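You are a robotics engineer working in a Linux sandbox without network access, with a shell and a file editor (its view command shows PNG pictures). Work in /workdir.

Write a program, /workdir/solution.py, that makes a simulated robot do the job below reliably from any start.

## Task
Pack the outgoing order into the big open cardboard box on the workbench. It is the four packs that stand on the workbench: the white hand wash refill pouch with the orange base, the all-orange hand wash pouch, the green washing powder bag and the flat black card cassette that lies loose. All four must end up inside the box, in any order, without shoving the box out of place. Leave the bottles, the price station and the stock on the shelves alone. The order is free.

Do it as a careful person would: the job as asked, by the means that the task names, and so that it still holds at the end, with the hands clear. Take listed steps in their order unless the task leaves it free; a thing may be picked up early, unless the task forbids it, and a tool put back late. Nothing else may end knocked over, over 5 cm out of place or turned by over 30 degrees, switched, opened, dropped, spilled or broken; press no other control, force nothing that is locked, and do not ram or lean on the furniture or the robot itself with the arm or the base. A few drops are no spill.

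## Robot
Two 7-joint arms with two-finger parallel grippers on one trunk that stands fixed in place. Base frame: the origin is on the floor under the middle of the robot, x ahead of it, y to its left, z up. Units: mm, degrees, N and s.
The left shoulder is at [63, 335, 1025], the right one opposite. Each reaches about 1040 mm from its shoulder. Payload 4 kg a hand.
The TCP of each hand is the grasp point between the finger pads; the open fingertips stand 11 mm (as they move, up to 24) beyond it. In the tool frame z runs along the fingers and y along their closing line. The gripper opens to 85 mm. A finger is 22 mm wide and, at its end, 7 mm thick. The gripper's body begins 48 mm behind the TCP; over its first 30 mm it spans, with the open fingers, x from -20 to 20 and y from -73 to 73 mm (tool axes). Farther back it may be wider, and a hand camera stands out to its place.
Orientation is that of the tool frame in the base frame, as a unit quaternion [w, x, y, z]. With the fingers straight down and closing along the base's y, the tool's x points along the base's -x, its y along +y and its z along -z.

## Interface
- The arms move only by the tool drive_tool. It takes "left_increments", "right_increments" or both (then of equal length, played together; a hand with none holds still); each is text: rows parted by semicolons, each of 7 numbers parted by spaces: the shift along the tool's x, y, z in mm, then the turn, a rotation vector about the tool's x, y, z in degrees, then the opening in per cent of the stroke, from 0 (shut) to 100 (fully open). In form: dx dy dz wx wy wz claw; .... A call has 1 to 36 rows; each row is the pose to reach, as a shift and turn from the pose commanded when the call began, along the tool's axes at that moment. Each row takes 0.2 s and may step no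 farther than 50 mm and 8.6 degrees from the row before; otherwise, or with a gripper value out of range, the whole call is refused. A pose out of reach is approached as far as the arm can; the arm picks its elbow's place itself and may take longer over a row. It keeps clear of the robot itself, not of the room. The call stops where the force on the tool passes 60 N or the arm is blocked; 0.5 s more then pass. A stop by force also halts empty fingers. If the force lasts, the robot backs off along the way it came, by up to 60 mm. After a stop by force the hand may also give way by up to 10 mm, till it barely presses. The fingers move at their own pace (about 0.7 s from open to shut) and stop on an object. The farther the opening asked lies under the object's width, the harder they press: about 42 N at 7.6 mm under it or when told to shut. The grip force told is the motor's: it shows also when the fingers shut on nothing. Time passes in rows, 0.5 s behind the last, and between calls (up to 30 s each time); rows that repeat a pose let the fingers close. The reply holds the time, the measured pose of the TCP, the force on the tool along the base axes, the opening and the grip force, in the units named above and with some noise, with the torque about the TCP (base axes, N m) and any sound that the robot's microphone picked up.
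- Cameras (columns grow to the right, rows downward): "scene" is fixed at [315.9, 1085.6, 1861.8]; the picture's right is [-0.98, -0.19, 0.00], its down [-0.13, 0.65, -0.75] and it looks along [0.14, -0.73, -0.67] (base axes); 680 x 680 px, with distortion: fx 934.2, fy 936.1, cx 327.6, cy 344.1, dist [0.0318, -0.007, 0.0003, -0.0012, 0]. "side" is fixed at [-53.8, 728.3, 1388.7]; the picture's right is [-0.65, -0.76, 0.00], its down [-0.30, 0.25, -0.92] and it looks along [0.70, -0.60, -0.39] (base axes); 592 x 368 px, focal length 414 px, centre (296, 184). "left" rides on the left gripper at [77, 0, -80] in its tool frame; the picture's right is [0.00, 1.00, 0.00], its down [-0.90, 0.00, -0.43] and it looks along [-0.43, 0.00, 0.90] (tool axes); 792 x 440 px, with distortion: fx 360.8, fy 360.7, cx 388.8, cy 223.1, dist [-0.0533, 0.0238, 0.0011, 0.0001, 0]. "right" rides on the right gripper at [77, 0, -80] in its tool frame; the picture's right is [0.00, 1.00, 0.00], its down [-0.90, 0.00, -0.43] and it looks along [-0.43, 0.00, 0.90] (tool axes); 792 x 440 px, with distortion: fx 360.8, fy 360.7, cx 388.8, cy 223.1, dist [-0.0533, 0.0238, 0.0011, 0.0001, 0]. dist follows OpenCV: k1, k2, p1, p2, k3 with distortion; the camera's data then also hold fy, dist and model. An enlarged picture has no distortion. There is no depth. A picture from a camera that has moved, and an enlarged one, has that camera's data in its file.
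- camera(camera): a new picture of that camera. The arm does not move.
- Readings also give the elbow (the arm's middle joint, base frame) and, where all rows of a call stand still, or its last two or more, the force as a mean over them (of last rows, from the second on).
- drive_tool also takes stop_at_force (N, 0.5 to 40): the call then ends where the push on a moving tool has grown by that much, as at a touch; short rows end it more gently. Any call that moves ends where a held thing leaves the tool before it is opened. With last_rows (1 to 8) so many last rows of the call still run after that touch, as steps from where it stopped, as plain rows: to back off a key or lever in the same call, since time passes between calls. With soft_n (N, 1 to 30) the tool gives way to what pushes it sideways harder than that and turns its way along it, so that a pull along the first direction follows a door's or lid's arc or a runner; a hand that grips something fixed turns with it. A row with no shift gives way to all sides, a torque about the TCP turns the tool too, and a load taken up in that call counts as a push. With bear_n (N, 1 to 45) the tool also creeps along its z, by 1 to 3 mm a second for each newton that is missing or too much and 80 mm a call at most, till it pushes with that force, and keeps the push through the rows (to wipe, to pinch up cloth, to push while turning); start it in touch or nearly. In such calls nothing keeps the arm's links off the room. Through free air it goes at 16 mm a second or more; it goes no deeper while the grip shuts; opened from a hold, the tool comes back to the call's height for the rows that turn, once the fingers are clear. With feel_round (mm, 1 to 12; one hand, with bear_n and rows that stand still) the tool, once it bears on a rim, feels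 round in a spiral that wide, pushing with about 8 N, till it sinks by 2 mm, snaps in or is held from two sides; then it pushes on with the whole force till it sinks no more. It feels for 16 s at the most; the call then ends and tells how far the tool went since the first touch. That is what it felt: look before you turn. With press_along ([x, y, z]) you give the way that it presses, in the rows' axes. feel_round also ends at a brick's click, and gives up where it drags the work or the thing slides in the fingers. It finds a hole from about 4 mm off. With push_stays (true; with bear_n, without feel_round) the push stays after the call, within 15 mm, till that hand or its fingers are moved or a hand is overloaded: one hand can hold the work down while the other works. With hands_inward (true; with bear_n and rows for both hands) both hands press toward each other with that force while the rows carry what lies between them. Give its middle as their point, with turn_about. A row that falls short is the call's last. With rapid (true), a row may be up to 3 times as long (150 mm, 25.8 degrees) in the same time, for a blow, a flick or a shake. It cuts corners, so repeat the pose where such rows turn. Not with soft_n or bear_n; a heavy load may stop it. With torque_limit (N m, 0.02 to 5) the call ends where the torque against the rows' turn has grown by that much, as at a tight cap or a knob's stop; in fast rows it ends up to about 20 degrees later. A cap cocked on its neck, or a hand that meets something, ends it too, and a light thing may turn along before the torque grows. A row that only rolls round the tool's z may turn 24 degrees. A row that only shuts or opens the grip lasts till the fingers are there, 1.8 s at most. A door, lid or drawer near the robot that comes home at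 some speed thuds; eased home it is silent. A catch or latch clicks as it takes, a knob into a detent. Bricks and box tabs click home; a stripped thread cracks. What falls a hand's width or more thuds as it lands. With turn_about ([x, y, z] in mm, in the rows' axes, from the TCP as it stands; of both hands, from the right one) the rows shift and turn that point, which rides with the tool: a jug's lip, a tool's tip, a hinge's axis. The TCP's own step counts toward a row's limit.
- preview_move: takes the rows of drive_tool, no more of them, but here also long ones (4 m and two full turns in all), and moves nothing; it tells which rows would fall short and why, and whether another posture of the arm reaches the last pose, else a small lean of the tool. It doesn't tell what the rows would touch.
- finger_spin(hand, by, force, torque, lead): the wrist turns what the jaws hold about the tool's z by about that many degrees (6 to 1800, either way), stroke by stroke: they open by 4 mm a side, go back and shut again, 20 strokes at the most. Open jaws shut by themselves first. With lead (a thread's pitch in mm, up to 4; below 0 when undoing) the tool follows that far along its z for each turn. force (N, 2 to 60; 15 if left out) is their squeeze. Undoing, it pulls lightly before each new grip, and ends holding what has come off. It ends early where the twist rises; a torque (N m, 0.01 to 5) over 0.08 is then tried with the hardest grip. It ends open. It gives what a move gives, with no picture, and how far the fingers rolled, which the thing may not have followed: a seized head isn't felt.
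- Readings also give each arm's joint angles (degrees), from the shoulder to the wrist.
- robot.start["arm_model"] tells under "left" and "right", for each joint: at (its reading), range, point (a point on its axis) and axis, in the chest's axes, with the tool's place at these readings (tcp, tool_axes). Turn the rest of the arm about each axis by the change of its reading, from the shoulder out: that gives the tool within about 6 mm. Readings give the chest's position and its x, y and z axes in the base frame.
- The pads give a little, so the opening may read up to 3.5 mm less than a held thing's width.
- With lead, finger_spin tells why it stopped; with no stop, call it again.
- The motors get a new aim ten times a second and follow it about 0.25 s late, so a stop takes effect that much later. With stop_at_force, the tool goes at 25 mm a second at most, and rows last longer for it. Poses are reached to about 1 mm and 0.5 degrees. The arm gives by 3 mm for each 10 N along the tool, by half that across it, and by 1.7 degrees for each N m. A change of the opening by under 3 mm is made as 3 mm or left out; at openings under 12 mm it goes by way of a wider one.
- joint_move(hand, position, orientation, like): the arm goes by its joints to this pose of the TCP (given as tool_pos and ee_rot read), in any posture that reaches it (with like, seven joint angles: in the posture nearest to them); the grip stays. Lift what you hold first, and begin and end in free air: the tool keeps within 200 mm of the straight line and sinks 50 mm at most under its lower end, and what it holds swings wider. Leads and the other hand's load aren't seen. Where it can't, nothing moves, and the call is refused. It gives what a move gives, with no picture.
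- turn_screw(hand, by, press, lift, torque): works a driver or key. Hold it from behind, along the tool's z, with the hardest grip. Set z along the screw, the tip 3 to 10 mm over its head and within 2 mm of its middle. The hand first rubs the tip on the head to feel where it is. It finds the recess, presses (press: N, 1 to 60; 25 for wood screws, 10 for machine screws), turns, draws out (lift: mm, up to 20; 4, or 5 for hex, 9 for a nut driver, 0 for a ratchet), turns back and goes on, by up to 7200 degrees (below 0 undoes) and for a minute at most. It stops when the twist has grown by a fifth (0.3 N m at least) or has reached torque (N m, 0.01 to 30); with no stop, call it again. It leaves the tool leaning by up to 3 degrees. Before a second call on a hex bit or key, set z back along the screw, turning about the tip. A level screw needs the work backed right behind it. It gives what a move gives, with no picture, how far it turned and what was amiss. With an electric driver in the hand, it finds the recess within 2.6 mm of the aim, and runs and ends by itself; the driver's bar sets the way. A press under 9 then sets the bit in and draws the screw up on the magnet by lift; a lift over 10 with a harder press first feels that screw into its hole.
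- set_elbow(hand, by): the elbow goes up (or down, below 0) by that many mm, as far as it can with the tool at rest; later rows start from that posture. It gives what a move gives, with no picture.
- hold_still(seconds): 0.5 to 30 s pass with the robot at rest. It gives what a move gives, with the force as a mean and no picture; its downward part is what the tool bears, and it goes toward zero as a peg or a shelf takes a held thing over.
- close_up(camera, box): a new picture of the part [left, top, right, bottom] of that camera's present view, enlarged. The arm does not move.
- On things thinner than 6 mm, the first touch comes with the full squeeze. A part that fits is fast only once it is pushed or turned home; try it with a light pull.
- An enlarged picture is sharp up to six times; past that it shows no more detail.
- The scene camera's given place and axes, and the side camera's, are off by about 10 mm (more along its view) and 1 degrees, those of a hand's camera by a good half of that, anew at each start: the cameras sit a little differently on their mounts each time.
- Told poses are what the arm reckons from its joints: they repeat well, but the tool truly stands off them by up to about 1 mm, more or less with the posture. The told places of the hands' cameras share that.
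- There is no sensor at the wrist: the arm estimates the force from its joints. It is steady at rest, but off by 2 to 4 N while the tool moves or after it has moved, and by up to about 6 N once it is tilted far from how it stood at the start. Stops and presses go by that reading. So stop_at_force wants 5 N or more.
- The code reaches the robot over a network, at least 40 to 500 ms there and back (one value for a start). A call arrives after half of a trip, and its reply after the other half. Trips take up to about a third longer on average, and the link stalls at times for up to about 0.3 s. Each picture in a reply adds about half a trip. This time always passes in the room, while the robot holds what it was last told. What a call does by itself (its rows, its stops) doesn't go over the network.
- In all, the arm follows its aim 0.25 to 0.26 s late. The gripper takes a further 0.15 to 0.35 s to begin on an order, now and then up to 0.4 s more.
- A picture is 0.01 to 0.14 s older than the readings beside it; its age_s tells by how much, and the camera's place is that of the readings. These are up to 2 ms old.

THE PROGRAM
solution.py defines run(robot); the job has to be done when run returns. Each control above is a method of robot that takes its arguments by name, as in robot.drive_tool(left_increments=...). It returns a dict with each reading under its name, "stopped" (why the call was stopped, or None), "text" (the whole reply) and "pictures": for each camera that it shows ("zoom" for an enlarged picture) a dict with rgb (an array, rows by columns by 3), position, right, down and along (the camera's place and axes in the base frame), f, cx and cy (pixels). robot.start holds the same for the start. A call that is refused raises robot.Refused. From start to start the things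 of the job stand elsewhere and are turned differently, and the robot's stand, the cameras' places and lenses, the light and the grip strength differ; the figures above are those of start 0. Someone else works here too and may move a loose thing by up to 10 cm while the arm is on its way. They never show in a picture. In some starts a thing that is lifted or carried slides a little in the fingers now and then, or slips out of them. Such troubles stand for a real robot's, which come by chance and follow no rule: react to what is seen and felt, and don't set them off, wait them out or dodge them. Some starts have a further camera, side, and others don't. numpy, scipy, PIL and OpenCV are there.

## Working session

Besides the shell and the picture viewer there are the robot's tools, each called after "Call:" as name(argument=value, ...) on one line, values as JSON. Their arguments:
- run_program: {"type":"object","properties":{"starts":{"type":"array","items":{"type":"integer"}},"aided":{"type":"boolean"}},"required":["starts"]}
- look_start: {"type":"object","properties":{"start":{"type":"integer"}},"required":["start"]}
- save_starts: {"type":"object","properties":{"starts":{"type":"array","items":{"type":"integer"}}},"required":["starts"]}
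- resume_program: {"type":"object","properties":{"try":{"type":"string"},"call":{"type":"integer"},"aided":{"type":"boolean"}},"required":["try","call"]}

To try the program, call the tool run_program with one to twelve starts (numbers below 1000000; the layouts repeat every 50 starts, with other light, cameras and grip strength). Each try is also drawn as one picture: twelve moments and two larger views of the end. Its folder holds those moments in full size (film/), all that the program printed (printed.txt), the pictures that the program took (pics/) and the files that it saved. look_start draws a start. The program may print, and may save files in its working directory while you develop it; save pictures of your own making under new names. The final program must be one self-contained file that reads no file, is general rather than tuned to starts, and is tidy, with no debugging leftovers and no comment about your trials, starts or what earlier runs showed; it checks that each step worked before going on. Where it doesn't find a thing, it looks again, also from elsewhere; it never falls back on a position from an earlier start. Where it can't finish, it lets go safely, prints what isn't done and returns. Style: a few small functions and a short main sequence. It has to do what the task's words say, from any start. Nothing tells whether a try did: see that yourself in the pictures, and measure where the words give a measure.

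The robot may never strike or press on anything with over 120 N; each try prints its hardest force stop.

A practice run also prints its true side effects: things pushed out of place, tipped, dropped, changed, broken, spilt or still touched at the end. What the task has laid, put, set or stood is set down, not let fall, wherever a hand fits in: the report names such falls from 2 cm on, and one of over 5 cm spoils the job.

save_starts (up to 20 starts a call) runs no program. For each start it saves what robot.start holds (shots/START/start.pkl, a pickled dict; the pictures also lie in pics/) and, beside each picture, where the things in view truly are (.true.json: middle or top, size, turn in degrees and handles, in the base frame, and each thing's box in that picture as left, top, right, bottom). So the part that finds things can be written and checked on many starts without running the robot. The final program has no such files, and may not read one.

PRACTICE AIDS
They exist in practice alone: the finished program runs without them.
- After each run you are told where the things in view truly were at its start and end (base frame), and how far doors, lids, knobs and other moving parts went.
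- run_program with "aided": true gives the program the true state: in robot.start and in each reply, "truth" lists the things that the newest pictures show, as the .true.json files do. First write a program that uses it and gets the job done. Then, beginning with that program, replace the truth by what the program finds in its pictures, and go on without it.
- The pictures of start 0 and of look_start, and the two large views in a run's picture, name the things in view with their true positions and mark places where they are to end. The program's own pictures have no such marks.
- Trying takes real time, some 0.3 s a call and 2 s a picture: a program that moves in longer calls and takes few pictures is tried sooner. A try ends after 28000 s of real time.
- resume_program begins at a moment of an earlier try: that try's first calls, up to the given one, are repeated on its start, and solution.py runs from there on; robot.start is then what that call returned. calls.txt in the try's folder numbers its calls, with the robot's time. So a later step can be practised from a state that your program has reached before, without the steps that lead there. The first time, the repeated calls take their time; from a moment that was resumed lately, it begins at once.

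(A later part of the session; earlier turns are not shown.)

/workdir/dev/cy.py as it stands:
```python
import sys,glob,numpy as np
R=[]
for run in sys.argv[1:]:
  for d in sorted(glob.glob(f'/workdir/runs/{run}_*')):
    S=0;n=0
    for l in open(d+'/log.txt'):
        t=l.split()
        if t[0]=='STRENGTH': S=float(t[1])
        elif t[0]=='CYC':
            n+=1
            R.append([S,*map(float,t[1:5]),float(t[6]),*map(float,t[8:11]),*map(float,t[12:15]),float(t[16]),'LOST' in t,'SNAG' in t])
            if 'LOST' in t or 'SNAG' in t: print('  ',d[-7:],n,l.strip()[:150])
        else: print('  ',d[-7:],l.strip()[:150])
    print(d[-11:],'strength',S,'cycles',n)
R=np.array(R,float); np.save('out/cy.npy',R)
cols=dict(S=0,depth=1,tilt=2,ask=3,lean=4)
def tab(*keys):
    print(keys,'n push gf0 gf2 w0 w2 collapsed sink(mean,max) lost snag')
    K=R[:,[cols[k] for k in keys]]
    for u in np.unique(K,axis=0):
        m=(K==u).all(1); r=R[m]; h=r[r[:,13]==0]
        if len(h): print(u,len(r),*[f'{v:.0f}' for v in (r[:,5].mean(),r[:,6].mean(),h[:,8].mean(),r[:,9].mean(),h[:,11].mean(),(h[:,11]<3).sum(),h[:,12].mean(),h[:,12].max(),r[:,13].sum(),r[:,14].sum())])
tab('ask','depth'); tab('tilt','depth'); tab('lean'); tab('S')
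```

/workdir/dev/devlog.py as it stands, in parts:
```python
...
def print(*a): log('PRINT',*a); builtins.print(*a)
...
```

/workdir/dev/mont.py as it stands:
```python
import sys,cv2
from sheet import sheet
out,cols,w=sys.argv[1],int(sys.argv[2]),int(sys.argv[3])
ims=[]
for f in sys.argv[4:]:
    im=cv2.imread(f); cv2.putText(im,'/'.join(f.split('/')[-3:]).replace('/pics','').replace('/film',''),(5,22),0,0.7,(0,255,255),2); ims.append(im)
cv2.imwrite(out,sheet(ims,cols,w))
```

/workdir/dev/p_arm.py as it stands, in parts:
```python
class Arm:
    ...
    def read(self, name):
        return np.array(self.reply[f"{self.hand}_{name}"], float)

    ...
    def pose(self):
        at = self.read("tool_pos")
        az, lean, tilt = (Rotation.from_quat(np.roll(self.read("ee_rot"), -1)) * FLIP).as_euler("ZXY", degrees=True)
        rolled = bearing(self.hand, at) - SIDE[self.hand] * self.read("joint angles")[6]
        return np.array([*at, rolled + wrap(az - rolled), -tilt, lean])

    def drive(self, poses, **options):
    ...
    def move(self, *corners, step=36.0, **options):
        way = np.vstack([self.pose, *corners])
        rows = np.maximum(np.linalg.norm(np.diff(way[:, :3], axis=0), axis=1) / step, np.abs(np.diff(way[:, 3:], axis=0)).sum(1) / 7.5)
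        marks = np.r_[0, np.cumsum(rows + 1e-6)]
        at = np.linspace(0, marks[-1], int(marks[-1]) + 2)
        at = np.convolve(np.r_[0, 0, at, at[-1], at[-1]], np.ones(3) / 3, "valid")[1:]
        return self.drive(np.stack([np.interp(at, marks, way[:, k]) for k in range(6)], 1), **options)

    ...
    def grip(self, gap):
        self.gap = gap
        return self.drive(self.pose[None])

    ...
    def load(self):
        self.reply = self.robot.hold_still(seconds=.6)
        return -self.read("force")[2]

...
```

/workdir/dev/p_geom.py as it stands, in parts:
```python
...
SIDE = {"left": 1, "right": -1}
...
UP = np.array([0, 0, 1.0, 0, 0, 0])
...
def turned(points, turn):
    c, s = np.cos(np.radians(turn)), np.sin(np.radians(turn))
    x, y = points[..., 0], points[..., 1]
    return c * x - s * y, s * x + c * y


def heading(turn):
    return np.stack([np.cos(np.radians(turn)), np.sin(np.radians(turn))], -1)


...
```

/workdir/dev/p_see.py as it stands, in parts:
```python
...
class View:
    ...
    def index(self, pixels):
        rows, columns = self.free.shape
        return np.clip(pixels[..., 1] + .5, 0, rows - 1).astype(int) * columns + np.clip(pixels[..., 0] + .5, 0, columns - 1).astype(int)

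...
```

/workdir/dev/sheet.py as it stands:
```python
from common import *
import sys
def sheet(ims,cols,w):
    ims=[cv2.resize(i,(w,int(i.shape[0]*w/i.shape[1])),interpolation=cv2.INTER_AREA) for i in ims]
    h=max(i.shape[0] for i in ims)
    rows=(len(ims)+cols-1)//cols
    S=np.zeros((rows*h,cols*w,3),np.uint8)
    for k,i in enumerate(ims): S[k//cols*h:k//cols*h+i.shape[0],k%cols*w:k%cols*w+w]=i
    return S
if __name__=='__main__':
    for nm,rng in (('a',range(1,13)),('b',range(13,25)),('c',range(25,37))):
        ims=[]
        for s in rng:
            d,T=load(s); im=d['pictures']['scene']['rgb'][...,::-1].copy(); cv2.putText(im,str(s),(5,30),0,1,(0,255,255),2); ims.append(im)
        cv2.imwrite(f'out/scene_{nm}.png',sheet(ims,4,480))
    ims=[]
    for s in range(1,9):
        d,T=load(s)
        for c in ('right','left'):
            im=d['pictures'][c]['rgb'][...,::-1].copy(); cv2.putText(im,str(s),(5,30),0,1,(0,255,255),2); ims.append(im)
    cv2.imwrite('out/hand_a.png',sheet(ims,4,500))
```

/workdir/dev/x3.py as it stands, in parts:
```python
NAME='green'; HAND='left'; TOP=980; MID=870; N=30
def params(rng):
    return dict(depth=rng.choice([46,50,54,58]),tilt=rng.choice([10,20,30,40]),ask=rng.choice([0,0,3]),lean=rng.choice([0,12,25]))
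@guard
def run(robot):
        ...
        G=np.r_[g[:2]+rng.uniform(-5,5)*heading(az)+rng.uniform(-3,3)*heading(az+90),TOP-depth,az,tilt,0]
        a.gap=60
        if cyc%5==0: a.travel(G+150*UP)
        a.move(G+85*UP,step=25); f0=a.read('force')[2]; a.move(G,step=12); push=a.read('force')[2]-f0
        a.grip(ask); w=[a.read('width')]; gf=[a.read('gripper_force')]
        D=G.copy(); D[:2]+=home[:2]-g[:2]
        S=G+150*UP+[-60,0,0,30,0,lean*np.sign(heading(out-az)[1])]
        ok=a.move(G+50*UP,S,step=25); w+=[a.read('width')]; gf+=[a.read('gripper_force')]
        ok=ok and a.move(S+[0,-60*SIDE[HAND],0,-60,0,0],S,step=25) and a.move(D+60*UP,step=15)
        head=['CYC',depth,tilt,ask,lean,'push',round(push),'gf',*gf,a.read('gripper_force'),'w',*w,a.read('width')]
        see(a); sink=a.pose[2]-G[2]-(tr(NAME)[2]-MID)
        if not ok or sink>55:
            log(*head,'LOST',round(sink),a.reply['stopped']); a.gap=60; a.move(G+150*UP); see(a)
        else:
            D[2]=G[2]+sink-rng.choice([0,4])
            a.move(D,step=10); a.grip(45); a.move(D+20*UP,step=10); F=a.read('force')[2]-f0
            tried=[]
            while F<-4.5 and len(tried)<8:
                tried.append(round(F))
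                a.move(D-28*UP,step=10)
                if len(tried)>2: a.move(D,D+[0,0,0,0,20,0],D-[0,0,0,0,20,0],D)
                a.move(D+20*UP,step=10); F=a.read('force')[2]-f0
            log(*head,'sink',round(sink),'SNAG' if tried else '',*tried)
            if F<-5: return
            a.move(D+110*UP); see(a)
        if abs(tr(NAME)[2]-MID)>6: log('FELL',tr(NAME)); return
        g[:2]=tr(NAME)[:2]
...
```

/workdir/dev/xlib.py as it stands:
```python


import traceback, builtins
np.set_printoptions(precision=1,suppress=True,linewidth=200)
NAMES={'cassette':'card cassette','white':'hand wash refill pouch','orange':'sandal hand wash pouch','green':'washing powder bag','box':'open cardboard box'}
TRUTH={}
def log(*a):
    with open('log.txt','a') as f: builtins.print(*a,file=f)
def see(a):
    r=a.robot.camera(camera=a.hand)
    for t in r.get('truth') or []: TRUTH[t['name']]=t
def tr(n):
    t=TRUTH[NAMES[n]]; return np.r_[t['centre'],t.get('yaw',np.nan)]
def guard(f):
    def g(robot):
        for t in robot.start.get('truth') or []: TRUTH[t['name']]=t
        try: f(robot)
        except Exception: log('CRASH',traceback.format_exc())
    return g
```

Call:
run_program(starts=[11,6,24,5], aided=true)

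```text
start 11: the program ran to its end; ended at 775 s after 387 calls; force stops 0; side effects: none; picture: runs/039_start11/film.png
truly, at the start (base frame, mm): card cassette middle [495.0, 254.0, 775.0], turned -106.0 degrees; open cardboard box middle [790.0, -15.0, 880.0], turned -11.0 degrees; sandal hand wash pouch middle [563.0, -397.0, 872.0], turned 158.0 degrees; washing powder bag middle [712.0, 386.0, 870.0], turned 76.0 degrees; hand wash refill pouch middle [782.0, -390.0, 872.0], turned -116.0 degrees
truly, at the end (base frame, mm): card cassette middle [495.0, 254.0, 775.0], turned -106.0 degrees; open cardboard box middle [790.0, -15.0, 880.0], turned -11.0 degrees; sandal hand wash pouch middle [563.0, -397.0, 872.0], turned 158.0 degrees; washing powder bag middle [724.0, 375.0, 868.0]; hand wash refill pouch middle [782.0, -390.0, 872.0], turned -116.0 degrees; bottle cap middle [959.0, 486.0, 970.0], turned -80.0 degrees; bottle cap middle [970.0, 370.0, 942.0], turned -110.0 degrees; disinfectant bottle middle [970.0, 370.0, 853.0], turned -110.0 degrees; toilet cleaner bottle middle [960.0, 480.0, 861.0], turned -80.0 degrees; left workbench drawer middle [632.0, 275.0, 638.0], slid to 0.0 (shut 0.0, open 475.0)
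truly, parts that move: left workbench drawer slides from 0 (shut) to 475 (open) mm: 0 at the start, 0 to 0 on the way, 0 at the end

start 6: the program ran to its end; ended at 169 s after 79 calls; force stops 0; side effects: powder is still touched; picture: runs/039_start6/film.png
truly, at the start (base frame, mm): card cassette middle [456.0, 290.0, 775.0], turned -36.0 degrees; open cardboard box middle [785.0, 60.0, 880.0], turned -114.0 degrees; sandal hand wash pouch middle [427.0, -189.0, 872.0], turned 136.0 degrees; washing powder bag middle [669.0, 506.0, 870.0], turned 159.0 degrees; hand wash refill pouch middle [731.0, -352.0, 872.0], turned 57.0 degrees
truly, at the end (base frame, mm): card cassette middle [456.0, 290.0, 775.0], turned -36.0 degrees; open cardboard box middle [785.0, 60.0, 880.0], turned -114.0 degrees; sandal hand wash pouch middle [427.0, -189.0, 872.0], turned 136.0 degrees; washing powder bag middle [680.0, 524.0, 929.0]; hand wash refill pouch middle [731.0, -352.0, 872.0], turned 57.0 degrees; bottle cap middle [909.0, 486.0, 970.0], turned -80.0 degrees; bottle cap middle [920.0, 370.0, 942.0], turned -110.0 degrees; toilet cleaner bottle middle [910.0, 480.0, 861.0], turned -80.0 degrees; disinfectant bottle middle [920.0, 370.0, 853.0], turned -110.0 degrees

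start 24: the program ran to its end; ended at 591 s after 288 calls; force stops 1, the hardest at 64 N; side effects: powder is still touched; picture: runs/039_start24/film.png
truly, at the start (base frame, mm): card cassette middle [499.0, 223.0, 775.0], turned -75.0 degrees; open cardboard box middle [912.0, 29.0, 880.0], turned -157.0 degrees; sandal hand wash pouch middle [510.0, -260.0, 872.0], turned -179.0 degrees; washing powder bag middle [706.0, 439.0, 870.0], turned -42.0 degrees; hand wash refill pouch middle [596.0, -384.0, 872.0], turned 134.0 degrees
truly, at the end (base frame, mm): card cassette middle [499.0, 223.0, 775.0], turned -75.0 degrees; open cardboard box middle [912.0, 29.0, 880.0], turned -157.0 degrees; sandal hand wash pouch middle [510.0, -260.0, 872.0], turned -179.0 degrees; washing powder bag middle [668.0, 459.0, 1009.0]; hand wash refill pouch middle [596.0, -384.0, 872.0], turned 134.0 degrees; bottle cap middle [1009.0, 486.0, 970.0], turned -80.0 degrees; bottle cap middle [1020.0, 370.0, 942.0], turned -110.0 degrees; toilet cleaner bottle middle [1010.0, 480.0, 861.0], turned -80.0 degrees; disinfectant bottle middle [1020.0, 370.0, 853.0], turned -110.0 degrees
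truly, parts that move: left workbench drawer slides from 0 (shut) to 475 (open) mm: 0 at the start, 0 to 0 on the way, 0 at the end

start 5: the program ran to its end; ended at 719 s after 381 calls; force stops 0; side effects: powder was dropped, not set down; washing powder bag was let fall 7 cm into its place; picture: runs/039_start5/film.png
truly, at the start (base frame, mm): card cassette middle [446.0, 403.0, 775.0], turned 53.0 degrees; open cardboard box middle [810.0, 41.0, 880.0], turned 145.0 degrees; sandal hand wash pouch middle [481.0, -309.0, 872.0], turned 143.0 degrees; washing powder bag middle [620.0, 498.0, 870.0], turned 95.0 degrees; hand wash refill pouch middle [751.0, -395.0, 872.0], turned 75.0 degrees
truly, at the end (base frame, mm): card cassette middle [446.0, 403.0, 775.0], turned 53.0 degrees; open cardboard box middle [810.0, 41.0, 880.0], turned 145.0 degrees; sandal hand wash pouch middle [481.0, -309.0, 872.0], turned 143.0 degrees; washing powder bag middle [626.0, 503.0, 867.0]; hand wash refill pouch middle [751.0, -395.0, 872.0], turned 75.0 degrees; bottle cap middle [909.0, 486.0, 970.0], turned -80.0 degrees; bottle cap middle [920.0, 370.0, 942.0], turned -110.0 degrees; toilet cleaner bottle middle [910.0, 480.0, 861.0], turned -80.0 degrees; disinfectant bottle middle [920.0, 370.0, 853.0], turned -110.0 degrees
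```

```bash
cd /workdir/dev; python cy.py 039
```

```text
   start11 4 CYC 46 30 0 12 push 1 gf 41.3 40.9 39.5 w 5.0 4.3 2.9 sink 8 SNAG -10
   start11 9 CYC 58 30 0 0 push 1 gf 42.7 43.1 43.2 w 10.8 8.6 6.8 sink 8 SNAG -9
   start11 21 CYC 46 20 0 0 push 1 gf 40.7 40.6 37.5 w 4.3 4.3 1.4 sink 17 SNAG -11 -9 -10
039_start11 strength 23.4 cycles 30
   start24 5 CYC 50 30 0 25 push -1 gf 40.2 39.8 39.5 w 8.1 8.1 9.6 sink 1 SNAG -12
   start24 23 CYC 54 30 0 25 push 2 gf 39.9 39.9 31.9 w 9.2 9.6 27.2 LOST 3 stopped in row 1 (left hand): the force on the tool passed its limit at 64 N (the readin
   start24 FELL [ 668.  462. 1005.   nan]
039_start24 strength 32.4 cycles 23
   _start5 19 CYC 54 30 3 25 push 1 gf 27.6 25.5 22.3 w 11.2 10.3 9.6 sink 11 SNAG -9
   _start5 21 CYC 50 40 0 0 push 3 gf 33.2 19.8 31.8 w 21.6 31.9 1.6 LOST 66 None
   _start5 25 CYC 54 40 3 25 push 2 gf 31.6 18.0 17.7 w 12.8 44.9 43.9 sink 28 SNAG -8 -5 -8
/039_start5 strength 27.4 cycles 30
   _start6 FELL [682. 523. 929.  nan]
/039_start6 strength 33.3 cycles 6
('ask', 'depth') n push gf0 gf2 w0 w2 collapsed sink(mean,max) lost snag
[ 0. 46.] 21 1 38 37 5 4 7 7 19 0 2
[ 0. 50.] 11 0 38 38 8 6 1 6 10 1 1
[ 0. 54.] 19 1 39 37 10 7 2 11 22 1 0
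[ 0. 58.] 10 2 40 40 11 11 0 5 8 0 1
[ 3. 46.] 3 0 24 22 9 8 0 10 14 0 0
[ 3. 50.] 4 0 28 27 10 8 0 6 9 0 0
[ 3. 54.] 7 1 29 24 11 15 0 12 28 0 2
[ 3. 58.] 14 2 36 34 13 12 0 6 9 0 0
('tilt', 'depth') n push gf0 gf2 w0 w2 collapsed sink(mean,max) lost snag
[10. 46.] 5 -0 33 34 7 4 2 6 11 0 0
[10. 50.] 4 0 31 30 10 7 1 6 9 0 0
[10. 54.] 7 -0 39 35 10 6 2 11 16 0 0
[10. 58.] 5 1 38 38 11 11 0 4 6 0 0
[20. 46.] 2 2 39 38 4 3 1 11 17 0 1
[20. 50.] 4 -0 35 35 7 6 0 7 10 0 0
[20. 54.] 2 0 32 33 11 11 0 6 7 0 0
[20. 58.] 8 0 38 37 12 12 0 5 8 0 0
[30. 46.] 8 1 39 40 4 5 3 5 17 0 1
[30. 50.] 4 -0 36 35 8 7 0 5 7 0 1
[30. 54.] 10 1 37 36 10 7 0 9 12 1 1
[30. 58.] 8 2 37 36 14 11 0 7 9 0 1
[40. 46.] 9 0 34 32 7 5 1 9 19 0 0
[40. 50.] 3 2 40 42 12 5 0 7 8 1 0
[40. 54.] 7 2 34 29 12 15 0 16 28 0 1
[40. 58.] 3 5 38 34 12 11 0 8 8 0 0
('lean',) n push gf0 gf2 w0 w2 collapsed sink(mean,max) lost snag
[0.] 30 1 36 36 10 8 3 7 22 1 2
[12.] 24 1 37 35 9 8 5 8 16 0 1
[25.] 35 1 36 34 10 9 2 8 28 1 3
('S',) n push gf0 gf2 w0 w2 collapsed sink(mean,max) lost snag
[23.4] 30 1 40 39 7 6 6 8 17 0 3
[27.4] 30 1 32 30 12 10 2 10 28 1 2
[32.4] 23 1 35 36 9 8 2 5 13 1 1
[33.3] 6 1 40 37 10 8 0 7 12 0 0
```

```bash
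cd /workdir/dev; tail -3 ../runs/039_start6/log.txt; grep -E "CYC (5[0-9]|46) (30|40)" ../runs/039_start5/log.txt | cut -c1-110; R=../runs; python - <<'E'
import glob,subprocess
f=lambda s,k:sorted(glob.glob(f'/workdir/runs/039_start{s}/pics/*left.png'))[k]
fs=[f(6,-2),f(6,-1),f(24,-2),f(5,41),f(5,49),f(11,17)]
subprocess.run(['python','mont.py','out/m.png','2','700',*fs])
E
```

```text
CYC 54 10 0 0 push 0 gf 42.8 42.9 42.5 w 9.7 6.4 5.6 sink 8 
CYC 58 10 3 25 push 1 gf 38.3 39.3 38.3 w 11.2 11.6 11.2 sink 4 
FELL [682. 523. 929.  nan]
CYC 46 40 0 25 push 0 gf 33.9 33.8 31.6 w 7.9 6.8 4.3 sink 9 
CYC 58 40 3 12 push 3 gf 33.6 32.2 26.9 w 13.7 13.2 11.2 sink 8 
CYC 54 40 0 0 push 1 gf 28.0 24.7 30.9 w 18.0 43.9 3.6 sink 22 
CYC 54 30 0 25 push 2 gf 33.6 33.7 34.0 w 12.0 10.3 6.8 sink 10 
CYC 58 30 0 25 push 2 gf 34.2 33.8 33.5 w 13.7 13.2 13.2 sink 6 
CYC 54 30 0 25 push -1 gf 33.4 33.7 34.0 w 12.4 10.0 10.3 sink 12 
CYC 58 30 3 0 push 2 gf 32.7 32.9 32.3 w 12.8 12.8 12.8 sink 5 
CYC 58 30 3 25 push 2 gf 29.7 31.4 26.7 w 16.3 11.5 10.3 sink 9 
CYC 54 40 0 12 push 2 gf 33.4 34.2 33.7 w 10.8 7.9 6.0 sink 15 
CYC 58 30 3 12 push 4 gf 34.3 32.6 31.0 w 13.9 12.4 12.0 sink 8 
CYC 54 30 3 25 push 1 gf 27.6 25.5 22.3 w 11.2 10.3 9.6 sink 11 SNAG -9
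CYC 46 40 0 25 push -1 gf 33.5 32.5 28.8 w 6.8 4.8 1.9 sink 19 
CYC 50 40 0 0 push 3 gf 33.2 19.8 31.8 w 21.6 31.9 1.6 LOST 66 None
CYC 50 30 0 25 push 0 gf 33.3 33.9 33.7 w 7.9 7.2 6.8 sink 6 
CYC 54 40 0 0 push 4 gf 33.5 28.6 27.1 w 12.4 25.9 27.1 sink 13 
CYC 54 40 3 25 push 2 gf 31.6 18.0 17.7 w 12.8 44.9 43.9 sink 28 SNAG -8 -5 -8
CYC 46 40 3 25 push 0 gf 24.5 21.3 16.4 w 9.2 9.2 7.2 sink 14 
CYC 54 30 3 0 push 2 gf 25.0 24.8 25.7 w 11.2 10.8 11.2 sink 6 
```

View /workdir/dev/out/m.png

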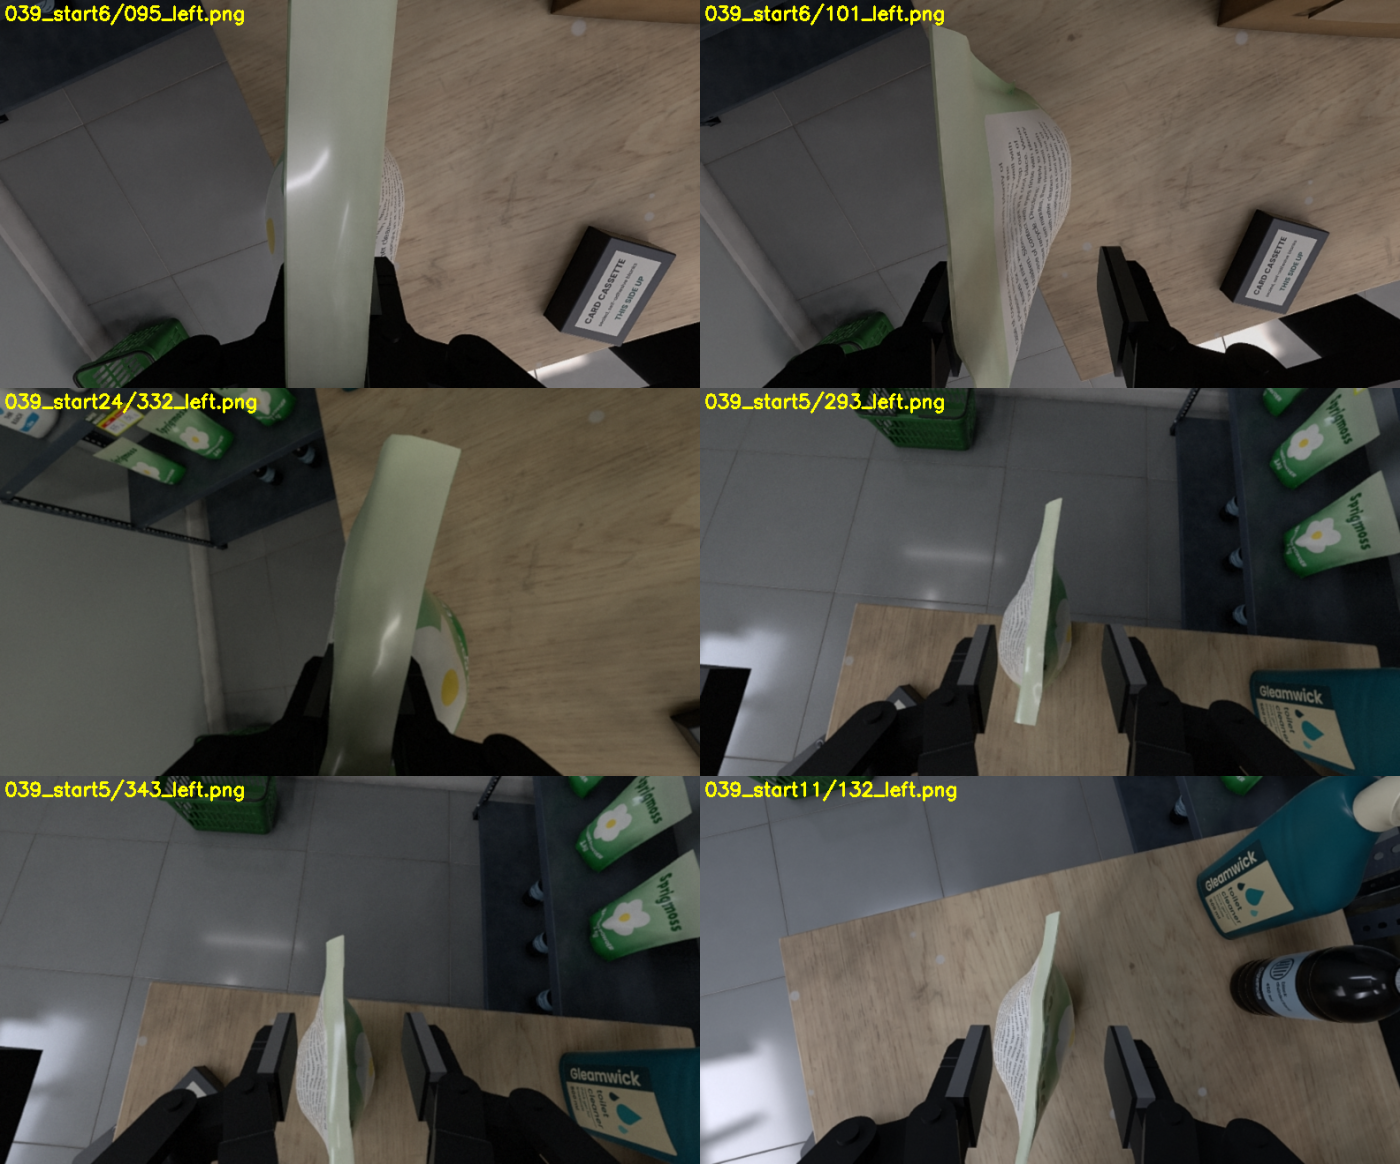

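```bash
cd /workdir/dev; head -8 ../runs/038_start24/log.txt | cut -c1-100;  python - <<'E'
import glob,subprocess
f=lambda s,k:sorted(glob.glob(f'/workdir/runs/038_start{s}/pics/*left.png'))[k]
fs=[f(24,k) for k in (1,3,5,7,9,11,13,58,60)]
subprocess.run(['python','mont.py','out/m.png','3','480',*fs])
E
```

```text
STRENGTH 32.3
CYC 46 0 0 25 push -2 gf 29.9 35.5 32.1 w 11.6 7.2 5.6 sink 4 
CYC 50 10 0 12 push 2 gf 39.4 39.9 39.2 w 5.6 6.4 5.2 sink 4 
CYC 50 0 0 0 push 1 gf 39.5 37.9 38.1 w 7.2 4.4 4.8 sink 4 
CYC 46 0 0 0 push -1 gf 39.0 39.8 39.4 w 5.2 6.0 6.0 sink 0 
CYC 42 10 5 25 push 1 gf 22.3 23.7 18.6 w 8.1 8.5 7.2 sink 8 
CYC 42 20 0 12 push 0 gf 34.3 34.4 34.5 w 2.0 1.6 1.6 sink 16 
CYC 46 20 0 0 push 4 gf 39.1 37.8 34.4 w 5.2 4.8 1.6 sink 13 
```

View /workdir/dev/out/m.png

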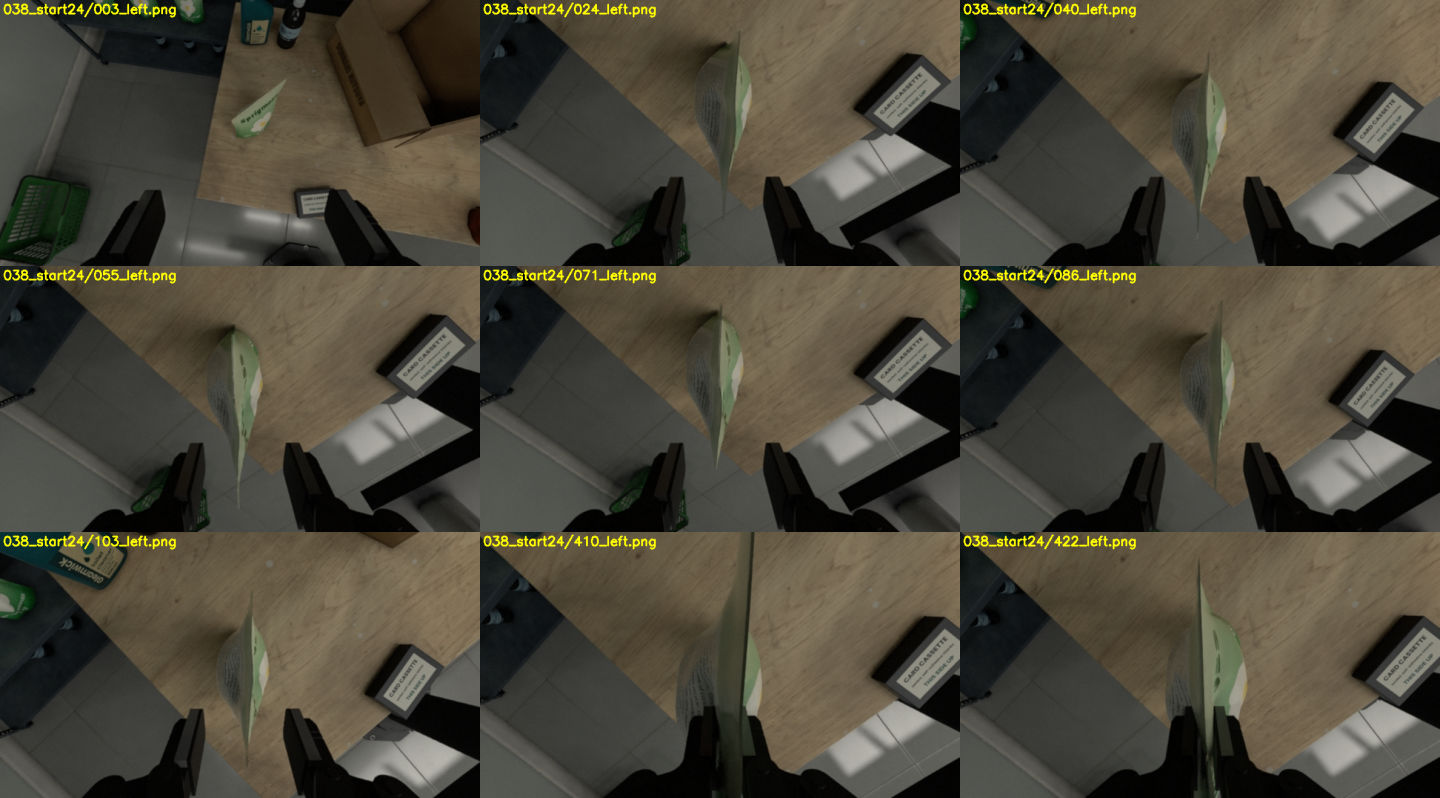

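```bash
cd /workdir/dev; python - <<'E'
s=open('x3.py').read()
a=s.index('    return dict(depth'); b=s.index('@guard')
s=s[:a]+'''    tilt=rng.choice([5,10,15,25]); c,n=heading(tilt)
    return dict(depth=round(min(47,52*c-20*n)),tilt=tilt,ask=rng.choice([0,3.5]),lean=rng.choice([0,15,30]))
'''+s[b:]
s=s.replace("SEED=1","SEED=2")
s=s.replace("ok=ok and a.move(S+[0,-60*SIDE[HAND],0,-60,0,0],S,step=25) and a.move(D+60*UP,step=15)",
"""ok=ok and a.move(S+[0,-60*SIDE[HAND],0,-60,0,0],S,step=25)
        if ok and cyc<8:
            a.load(); see(a); log('SWAY',depth,ask,a.pose[5].round(),np.array([*turned(tr(NAME)[:2]-a.pose[:2],-a.pose[3]),tr(NAME)[2]-a.pose[2]]))
        ok=ok and a.move(D+60*UP,step=15)""")
s=s.replace("a.move(D+20*UP,step=10); F=a.read('force')[2]-f0\n            tried","a.move(D+40*UP,step=6,stop_at_force=7); F=a.read('force')[2]-f0-(9 if a.reply['stopped'] else 0)\n            tried")
s=s.replace("a.move(D+20*UP,step=10); F=a.read('force')[2]-f0\n            log","a.move(D+40*UP,step=6,stop_at_force=7); F=a.read('force')[2]-f0-(9 if a.reply['stopped'] else 0)\n            log")
s=s.replace("a.move(D-28*UP,step=10)","a.move(D-(sink+8)*UP,step=10)")
open('x3.py','w').write(s)
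s=open('cy.py').read()
s=s.replace("        else: print('  ',d[-7:]","        elif t[0]=='SWAY': continue\n        else: print('  ',d[-7:]").replace("tab('ask','depth'); tab('tilt','depth'); tab('lean'); tab('S')","tab('ask','depth'); tab('ask','lean'); tab('ask','S')")
open('cy.py','w').write(s)
E
cat p_geom.py p_see.py p_plan.py p_arm.py xlib.py x3.py > ../solution.py
```

```text
(no output)
```

Call:
run_program(starts=[11,6,4,20], aided=true)

```text
start 11: the program ran to its end; ended at 810 s after 392 calls; force stops 0; side effects: none; picture: runs/040_start11/film.png
truly, at the start (base frame, mm): card cassette middle [495.0, 254.0, 775.0], turned -106.0 degrees; open cardboard box middle [790.0, -15.0, 880.0], turned -11.0 degrees; sandal hand wash pouch middle [563.0, -397.0, 872.0], turned 158.0 degrees; washing powder bag middle [712.0, 386.0, 870.0], turned 76.0 degrees; hand wash refill pouch middle [782.0, -390.0, 872.0], turned -116.0 degrees
truly, at the end (base frame, mm): card cassette middle [495.0, 254.0, 775.0], turned -106.0 degrees; open cardboard box middle [790.0, -15.0, 880.0], turned -11.0 degrees; sandal hand wash pouch middle [563.0, -397.0, 872.0], turned 158.0 degrees; washing powder bag middle [714.0, 407.0, 869.0]; hand wash refill pouch middle [782.0, -390.0, 872.0], turned -116.0 degrees; bottle cap middle [959.0, 486.0, 970.0], turned -80.0 degrees; bottle cap middle [970.0, 370.0, 942.0], turned -110.0 degrees; disinfectant bottle middle [970.0, 370.0, 853.0], turned -110.0 degrees; toilet cleaner bottle middle [960.0, 480.0, 861.0], turned -80.0 degrees; left workbench drawer middle [632.0, 275.0, 638.0], slid to 0.0 (shut 0.0, open 475.0)
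truly, parts that move: left workbench drawer slides from 0 (shut) to 475 (open) mm: 0 at the start, 0 to 0 on the way, 0 at the end

start 6: the program ran to its end; ended at 855 s after 398 calls; force stops 0; side effects: none; picture: runs/040_start6/film.png
truly, at the start (base frame, mm): card cassette middle [456.0, 290.0, 775.0], turned -36.0 degrees; open cardboard box middle [785.0, 60.0, 880.0], turned -114.0 degrees; sandal hand wash pouch middle [427.0, -189.0, 872.0], turned 136.0 degrees; washing powder bag middle [669.0, 506.0, 870.0], turned 159.0 degrees; hand wash refill pouch middle [731.0, -352.0, 872.0], turned 57.0 degrees
truly, at the end (base frame, mm): card cassette middle [456.0, 290.0, 775.0], turned -36.0 degrees; open cardboard box middle [785.0, 60.0, 880.0], turned -114.0 degrees; sandal hand wash pouch middle [427.0, -189.0, 872.0], turned 136.0 degrees; washing powder bag middle [686.0, 501.0, 869.0]; hand wash refill pouch middle [731.0, -352.0, 872.0], turned 57.0 degrees; bottle cap middle [909.0, 486.0, 970.0], turned -80.0 degrees; bottle cap middle [920.0, 370.0, 942.0], turned -110.0 degrees; toilet cleaner bottle middle [910.0, 480.0, 861.0], turned -80.0 degrees; disinfectant bottle middle [920.0, 370.0, 853.0], turned -110.0 degrees

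start 4: the program ran to its end; ended at 782 s after 320 calls; force stops 0; side effects: powder was dropped, not set down; washing powder bag was let fall 10 cm into its place; picture: runs/040_start4/film.png
truly, at the start (base frame, mm): card cassette middle [522.0, 434.0, 775.0], turned 174.0 degrees; open cardboard box middle [580.0, 140.0, 880.0], turned 179.0 degrees; sandal hand wash pouch middle [449.0, -298.0, 872.0], turned -117.0 degrees; washing powder bag middle [721.0, 436.0, 870.0], turned 180.0 degrees; hand wash refill pouch middle [522.0, -492.0, 872.0], turned -79.0 degrees
truly, at the end (base frame, mm): card cassette middle [522.0, 434.0, 775.0], turned 174.0 degrees; open cardboard box middle [580.0, 140.0, 880.0], turned 179.0 degrees; sandal hand wash pouch middle [449.0, -298.0, 872.0], turned -117.0 degrees; washing powder bag middle [684.0, 433.0, 863.0]; hand wash refill pouch middle [522.0, -492.0, 872.0], turned -79.0 degrees; bottle cap middle [909.0, 486.0, 970.0], turned -80.0 degrees; bottle cap middle [920.0, 370.0, 942.0], turned -110.0 degrees; toilet cleaner bottle middle [910.0, 480.0, 861.0], turned -80.0 degrees; disinfectant bottle middle [920.0, 370.0, 853.0], turned -110.0 degrees; floor cleaner price card middle [1097.0, 254.0, 1183.0], turned -90.0 degrees
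truly, parts that move: left workbench drawer slides from 0 (shut) to 475 (open) mm: 0 at the start, 0 to 0 on the way, 0 at the end

start 20: the program ran to its end; ended at 822 s after 377 calls; force stops 0; side effects: powder was dropped, not set down; washing powder bag was let fall 9 cm into its place; picture: runs/040_start20/film.png
truly, at the start (base frame, mm): card cassette middle [786.0, 282.0, 775.0], turned 179.0 degrees; open cardboard box middle [653.0, -109.0, 880.0], turned 81.0 degrees; sandal hand wash pouch middle [763.0, -459.0, 872.0], turned 77.0 degrees; washing powder bag middle [735.0, 421.0, 870.0], turned 160.0 degrees; hand wash refill pouch middle [583.0, -519.0, 872.0], turned 0.0 degrees
truly, at the end (base frame, mm): card cassette middle [786.0, 282.0, 775.0], turned 179.0 degrees; open cardboard box middle [653.0, -109.0, 880.0], turned 81.0 degrees; sandal hand wash pouch middle [763.0, -459.0, 872.0], turned 77.0 degrees; washing powder bag middle [732.0, 423.0, 868.0]; hand wash refill pouch middle [583.0, -519.0, 872.0], turned 0.0 degrees; bottle cap middle [1009.0, 436.0, 970.0], turned -80.0 degrees; bottle cap middle [1020.0, 320.0, 942.0], turned -110.0 degrees; toilet cleaner bottle middle [1010.0, 430.0, 861.0], turned -80.0 degrees; disinfectant bottle middle [1020.0, 320.0, 853.0], turned -110.0 degrees
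truly, parts that move: left workbench drawer slides from 0 (shut) to 475 (open) mm: 0 at the start, 0 to 0 on the way, 0 at the end
```

```bash
cd /workdir/dev; python cy.py 040; cat ../runs/040_*/log.txt | grep SWAY | sort -k4 -n | tr '\n' ';' | sed 's/SWAY//g; s/  */ /g'
```

```text
040_start11 strength 23.4 cycles 30
   start20 10 CYC 45 15 3.5 30 push 1 gf 19.7 0.2 0.2 w 10.1 3.6 3.6 LOST 74 stopped in row 6 (left hand): the held thing left the tool; the commanded pose is now t
   start20 24 CYC 47 5 3.5 0 push 1 gf 23.0 0.1 0.1 w 10.4 4.0 4.0 LOST 149 stopped in row 9 (left hand): the held thing left the tool; the commanded pose is now th
   start20 26 CYC 39 25 3.5 30 push 2 gf 16.8 0.1 0.1 w 8.0 2.9 2.9 LOST 66 stopped in row 5 (left hand): the held thing left the tool; the commanded pose is now th
040_start20 strength 25.1 cycles 30
   _start4 6 CYC 39 25 0.0 30 push -1 gf 35.5 30.4 30.4 w 4.0 0.0 0.0 LOST 76 stopped in row 6 (left hand): the held thing left the tool; the commanded pose is now
   _start4 8 CYC 47 5 3.5 30 push 0 gf 27.4 23.5 23.5 w 9.2 9.2 9.2 LOST 3 None
   _start4 15 CYC 47 5 0.0 30 push 0 gf 36.8 32.0 32.0 w 5.5 2.4 2.4 LOST 6 None
   _start4 22 CYC 39 25 0.0 15 push 1 gf 33.2 30.6 30.6 w 1.9 0.0 0.0 LOST 96 stopped in row 6 (left hand): the held thing left the tool; the commanded pose is now 
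   _start4 23 CYC 47 5 3.5 30 push -1 gf 25.4 20.0 20.0 w 7.9 6.8 6.8 LOST 11 None
   _start4 27 CYC 47 5 3.5 30 push -1 gf 20.7 13.3 13.3 w 7.6 5.5 5.5 LOST 20 None
   _start4 FELL [684. 433. 863.  nan]
/040_start4 strength 30.7 cycles 27
   _start6 18 CYC 47 5 0.0 30 push 1 gf 42.6 37.9 37.4 w 6.0 1.5 1.5 sink 6 SNAG -11 -13 -13
/040_start6 strength 33.3 cycles 30
('ask', 'depth') n push gf0 gf2 w0 w2 collapsed sink(mean,max) lost snag
[ 0. 39.] 12 0 37 35 3 1 10 17 22 2 0
[ 0. 45.] 10 0 36 33 5 4 4 12 22 0 0
[ 0. 47.] 31 0 37 34 6 4 14 12 49 1 1
[ 3.5 39. ] 15 -0 21 16 7 4 5 14 19 1 0
[ 3.5 45. ] 14 0 24 20 9 7 0 12 23 1 0
[ 3.5 47. ] 35 0 26 23 9 7 2 10 38 4 0
('ask', 'lean') n push gf0 gf2 w0 w2 collapsed sink(mean,max) lost snag
[0. 0.] 20 1 36 34 5 4 10 11 25 0 0
[ 0. 15.] 16 0 35 33 5 3 8 14 49 1 0
[ 0. 30.] 17 -0 38 36 5 3 10 14 32 2 1
[3.5 0. ] 20 0 23 21 8 7 2 10 20 1 0
[ 3.5 15. ] 20 0 25 21 8 7 2 12 24 0 0
[ 3.5 30. ] 24 0 24 20 8 6 3 12 38 5 0
('ask', 'S') n push gf0 gf2 w0 w2 collapsed sink(mean,max) lost snag
[ 0.  23.4] 16 1 40 39 4 3 9 9 22 0 0
[ 0.  25.1] 16 0 31 29 7 5 5 13 23 0 0
[ 0.  30.7] 10 -0 35 33 4 2 6 24 49 3 0
[ 0.  33.3] 11 0 40 37 5 3 8 13 22 0 1
[ 3.5 23.4] 14 0 26 23 7 6 3 8 17 0 0
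[ 3.5 25.1] 14 1 21 17 10 9 0 10 20 3 0
[ 3.5 30.7] 17 -0 22 15 8 5 3 18 38 3 0
[ 3.5 33.3] 19 1 27 24 8 7 1 9 22 0 0
 45 3.5 -30.0 [ 0.5 -16.1 -68.1]; 47 0.0 -30.0 [ -5.2 -16.5 -63. ]; 47 3.5 -30.0 [ -1.5 -11. -66.9]; 39 3.5 -15.0 [ 15. -5.4 -82.2]; 47 0.0 -15.0 [ 8.9 -5.8 -64.4]; 47 0.0 -15.0 [-14.7 -10.8 -65. ]; 39 3.5 -0.0 [ 0.3 -1.1 -84.7]; 45 0.0 -0.0 [ -0.8 3.3 -71.7]; 47 0.0 -0.0 [ 0.7 2.4 -67.8]; 47 0.0 -0.0 [ 3. -0.3 -67.3]; 47 0.0 -0.0 [ 5.8 -5.6 -64.3]; 47 0.0 -0.0 [ 12.4 1.5 -66.8]; 47 0.0 0.0 [ -4.6 7.4 -66.8]; 47 3.5 -0.0 [ -0.4 2.4 -69.6]; 47 3.5 -0.0 [ -7.3 -0. -69.7]; 39 3.5 15.0 [ 8.1 9.7 -80.8]; 45 0.0 15.0 [ -4.9 10.6 -69.3]; 45 3.5 15.0 [ 4.4 7.9 -84.2]; 47 0.0 15.0 [ -1.7 8.8 -68.6]; 47 0.0 15.0 [ -2.2 8.8 -77.4]; 47 0.0 15.0 [ -4.5 10.6 -70.1]; 47 3.5 15.0 [ 2.8 7.7 -68.8]; 47 3.5 15.0 [ -3.2 9.7 -66.5]; 47 3.5 15.0 [ -3.3 10.9 -69.7]; 45 3.5 16.0 [ -1. 12. -73.2]; 39 0.0 30.0 [ -0.2 15. -89.2]; 39 3.5 30.0 [ 4.4 17.1 -79.5]; 39 3.5 30.0 [ 5.5 16.8 -82.4]; 47 0.0 30.0 [ -3.6 20.9 -71.8]; 47 3.5 30.0 [ -5.6 19. -69.9];
```

```bash
cd /workdir/dev; awk '$2>177 && $2<184' ../runs/031_start4/calls.txt; sed -n 22,32p ../runs/038_start5/calls.txt | tr '\n' ';'; cat > x1.py <<'E'
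def run(robot):
    arm=Arm(robot,'left'); arm.gap=GAP
    def rep(tag):
        see(arm); print(tag,round(arm.pose[2]-here[2]),'load',load,'bag',tr('green')[:3],end=' | ')
    here=arm.pose; arm.grip(GAP)
    for k in range(8):
        drawn=arm.move(here+40*UP,step=6,stop_at_force=6); load=arm.load(); rep(k)
        if drawn and load<4.5: return
        p=arm.pose; rock=np.array(ROCK)
        arm.move(p+rock,p-rock,p+rock,p-rock,p)
        load=arm.load(); rep('r')
        arm.move(here-4*UP)
GAP=30; ROCK=[0,0,0,0,14,0]
E
cat p_geom.py p_see.py p_plan.py p_arm.py xlib.py x1.py > ../solution.py
```

```text
55 178.2 s drive_tool
56 179.7 s hold_still
57 182.0 s drive_tool
58 183.8 s drive_tool
22 54.2 s drive_tool;23 56.7 s drive_tool;24 56.7 s camera;25 58.9 s drive_tool;26 60.7 s drive_tool;27 62.1 s drive_tool;28 64.0 s drive_tool;29 65.8 s drive_tool;30 67.6 s drive_tool;31 69.3 s drive_tool;32 71.1 s drive_tool;
```

Call:
resume_program(try="031_start5", call=57, aided=true)

```text
start 5: the program ran to its end; ended at 246 s after 57 calls; force stops 0; side effects: powder is still touched; picture: runs/041_start5/film.png
truly, at the start (base frame, mm): card cassette middle [446.0, 403.0, 775.0], turned 53.0 degrees; open cardboard box middle [810.0, 41.0, 880.0], turned 145.0 degrees; sandal hand wash pouch middle [481.0, -309.0, 872.0], turned 143.0 degrees; washing powder bag middle [620.0, 498.0, 870.0], turned 95.0 degrees; hand wash refill pouch middle [751.0, -395.0, 872.0], turned 75.0 degrees
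truly, at the end (base frame, mm): card cassette middle [838.0, 94.0, 781.0], turned -7.0 degrees; open cardboard box middle [811.0, 41.0, 880.0], turned 145.0 degrees; sandal hand wash pouch middle [481.0, -309.0, 872.0], turned 143.0 degrees; washing powder bag middle [742.0, 21.0, 877.0]; hand wash refill pouch middle [751.0, -395.0, 872.0], turned 75.0 degrees; bottle cap middle [920.0, 370.0, 942.0], turned -110.0 degrees; small toilet cleaner price card middle [1097.0, 101.0, 801.0], turned -90.0 degrees; disinfectant price card middle [1096.0, -57.0, 1183.0], turned -90.0 degrees; disinfectant bottle middle [920.0, 370.0, 853.0], turned -110.0 degrees
0 4 load 7.4 bag [766.  29. 879.] | r 4 load 7.8 bag [768.  28. 877.] | 1 1 load 2.4 bag [765.  28. 876.] | r 2 load 2.8 bag [765.  27. 876.] | 2 3 load 1.5 bag [763.  27. 876.] | r 3 load 4.7 bag [763.  25. 877.] | 3 3 load 4.2 bag [761.  26. 877.] | r 3 load 2.0 bag [759.  25. 877.] | 4 4 load 2.8 bag [758.  25. 878.] | r 4 load 3.3 bag [756.  24. 878.] | 5 3 load 1.6 bag [754.  24. 878.] | r 3 load 2.6 bag [752.  23. 878.] | 6 6 load 0.7 bag [750.  23. 879.] | r 6 load 2.9 bag [748.  23. 880.] | 7 4 load 2.1 bag [746.  22. 879.] | r 4 load 2.0 bag [742.  22. 879.] |
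```

```bash
cd /workdir/dev; cat > x1.py <<'E'
def run(robot):
    arm=Arm(robot,'left'); arm.gap=GAP
    here=arm.pose; arm.grip(GAP); V=lambda *a:np.array(a,float)
    along=np.r_[heading(here[3]),0,0,0,0]; side=np.r_[heading(here[3]+90),0,0,0,0]
    for s in ORDER:
        p=here+14*UP
        if s=='lean': arm.move(p,p+V(0,0,0,0,0,30),p+V(0,0,0,0,0,-25),p)
        if s=='twist': arm.move(p,p+V(0,0,0,30,0,0),p+V(0,0,0,-30,0,0),p)
        if s=='regrip': arm.move(here); arm.grip(0); arm.grip(GAP)
        if s=='griprock': arm.move(here); arm.grip(0); arm.move(p,p+V(0,0,0,0,12,0),p-V(0,0,0,0,12,0),p+V(0,0,0,0,12,0),p-V(0,0,0,0,12,0),p,here); arm.grip(GAP)
        if s=='wide': arm.move(here); arm.grip(85); arm.move(here-20*UP,step=8); arm.move(p); arm.grip(GAP)
        if s=='dip': arm.move(here-45*UP,step=6,stop_at_force=25); print('dip',arm.pose[2]-here[2],arm.read('force'))
        if s=='diprock': q=here-25*UP; arm.move(q,q+V(0,0,0,0,12,0),q-V(0,0,0,0,20,0),q+V(0,0,0,0,12,0),q-V(0,0,0,0,20,0),q)
        if s=='jerk': arm.move(here-20*UP); arm.drive(np.array([here+25*UP,here+25*UP,here]))
        if s=='ram': arm.move(here+12*UP); arm.drive(np.array([here-30*UP,here-30*UP,here]))
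        arm.move(here-4*UP)
        drawn=arm.move(here+40*UP,step=6,stop_at_force=7); load=arm.load()
        see(arm); print(s,round(arm.pose[2]-here[2]),'load',load,'bag',tr('green')[:3],end=' | ')
        if drawn and load<4.5: return
GAP=36; ORDER='regrip lean twist griprock diprock dip ram jerk wide'.split()
E
cat p_geom.py p_see.py p_plan.py p_arm.py xlib.py x1.py > ../solution.py
```

```text
(no output)
```

Call:
resume_program(try="031_start5", call=57, aided=true)

```text
start 5: the program ran to its end; ended at 251 s after 57 calls; force stops 0; side effects: powder is still touched; picture: runs/042_start5/film.png
truly, at the start (base frame, mm): card cassette middle [446.0, 403.0, 775.0], turned 53.0 degrees; open cardboard box middle [810.0, 41.0, 880.0], turned 145.0 degrees; sandal hand wash pouch middle [481.0, -309.0, 872.0], turned 143.0 degrees; washing powder bag middle [620.0, 498.0, 870.0], turned 95.0 degrees; hand wash refill pouch middle [751.0, -395.0, 872.0], turned 75.0 degrees
truly, at the end (base frame, mm): card cassette middle [841.0, 104.0, 781.0], turned -16.0 degrees; open cardboard box middle [810.0, 41.0, 880.0], turned 145.0 degrees; sandal hand wash pouch middle [481.0, -309.0, 872.0], turned 143.0 degrees; washing powder bag middle [766.0, 28.0, 916.0]; hand wash refill pouch middle [751.0, -395.0, 872.0], turned 75.0 degrees; disinfectant price card middle [1096.0, -57.0, 1183.0], turned -90.0 degrees; bottle cap middle [920.0, 370.0, 942.0], turned -110.0 degrees; small toilet cleaner price card middle [1097.0, 101.0, 801.0], turned -90.0 degrees; disinfectant bottle middle [920.0, 370.0, 853.0], turned -110.0 degrees; floor cleaner price card middle [1097.0, 253.0, 1183.0], turned -90.0 degrees
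regrip 2 load 5.9 bag [762.  32. 878.] | lean 4 load 5.5 bag [762.  29. 878.] | twist 4 load 7.0 bag [762.  28. 879.] | griprock 3 load 6.4 bag [765.  21. 877.] | diprock -2 load 7.4 bag [758.  29. 879.] | dip -25.5 [-0.8  2.4 14.4]
dip -6 load 4.6 bag [752.  28. 877.] | ram 38 load 10.6 bag [761.  27. 918.] | jerk 5 load 10.6 bag [763.  28. 884.] | wide 38 load 12.3 bag [766.  28. 916.] |
```

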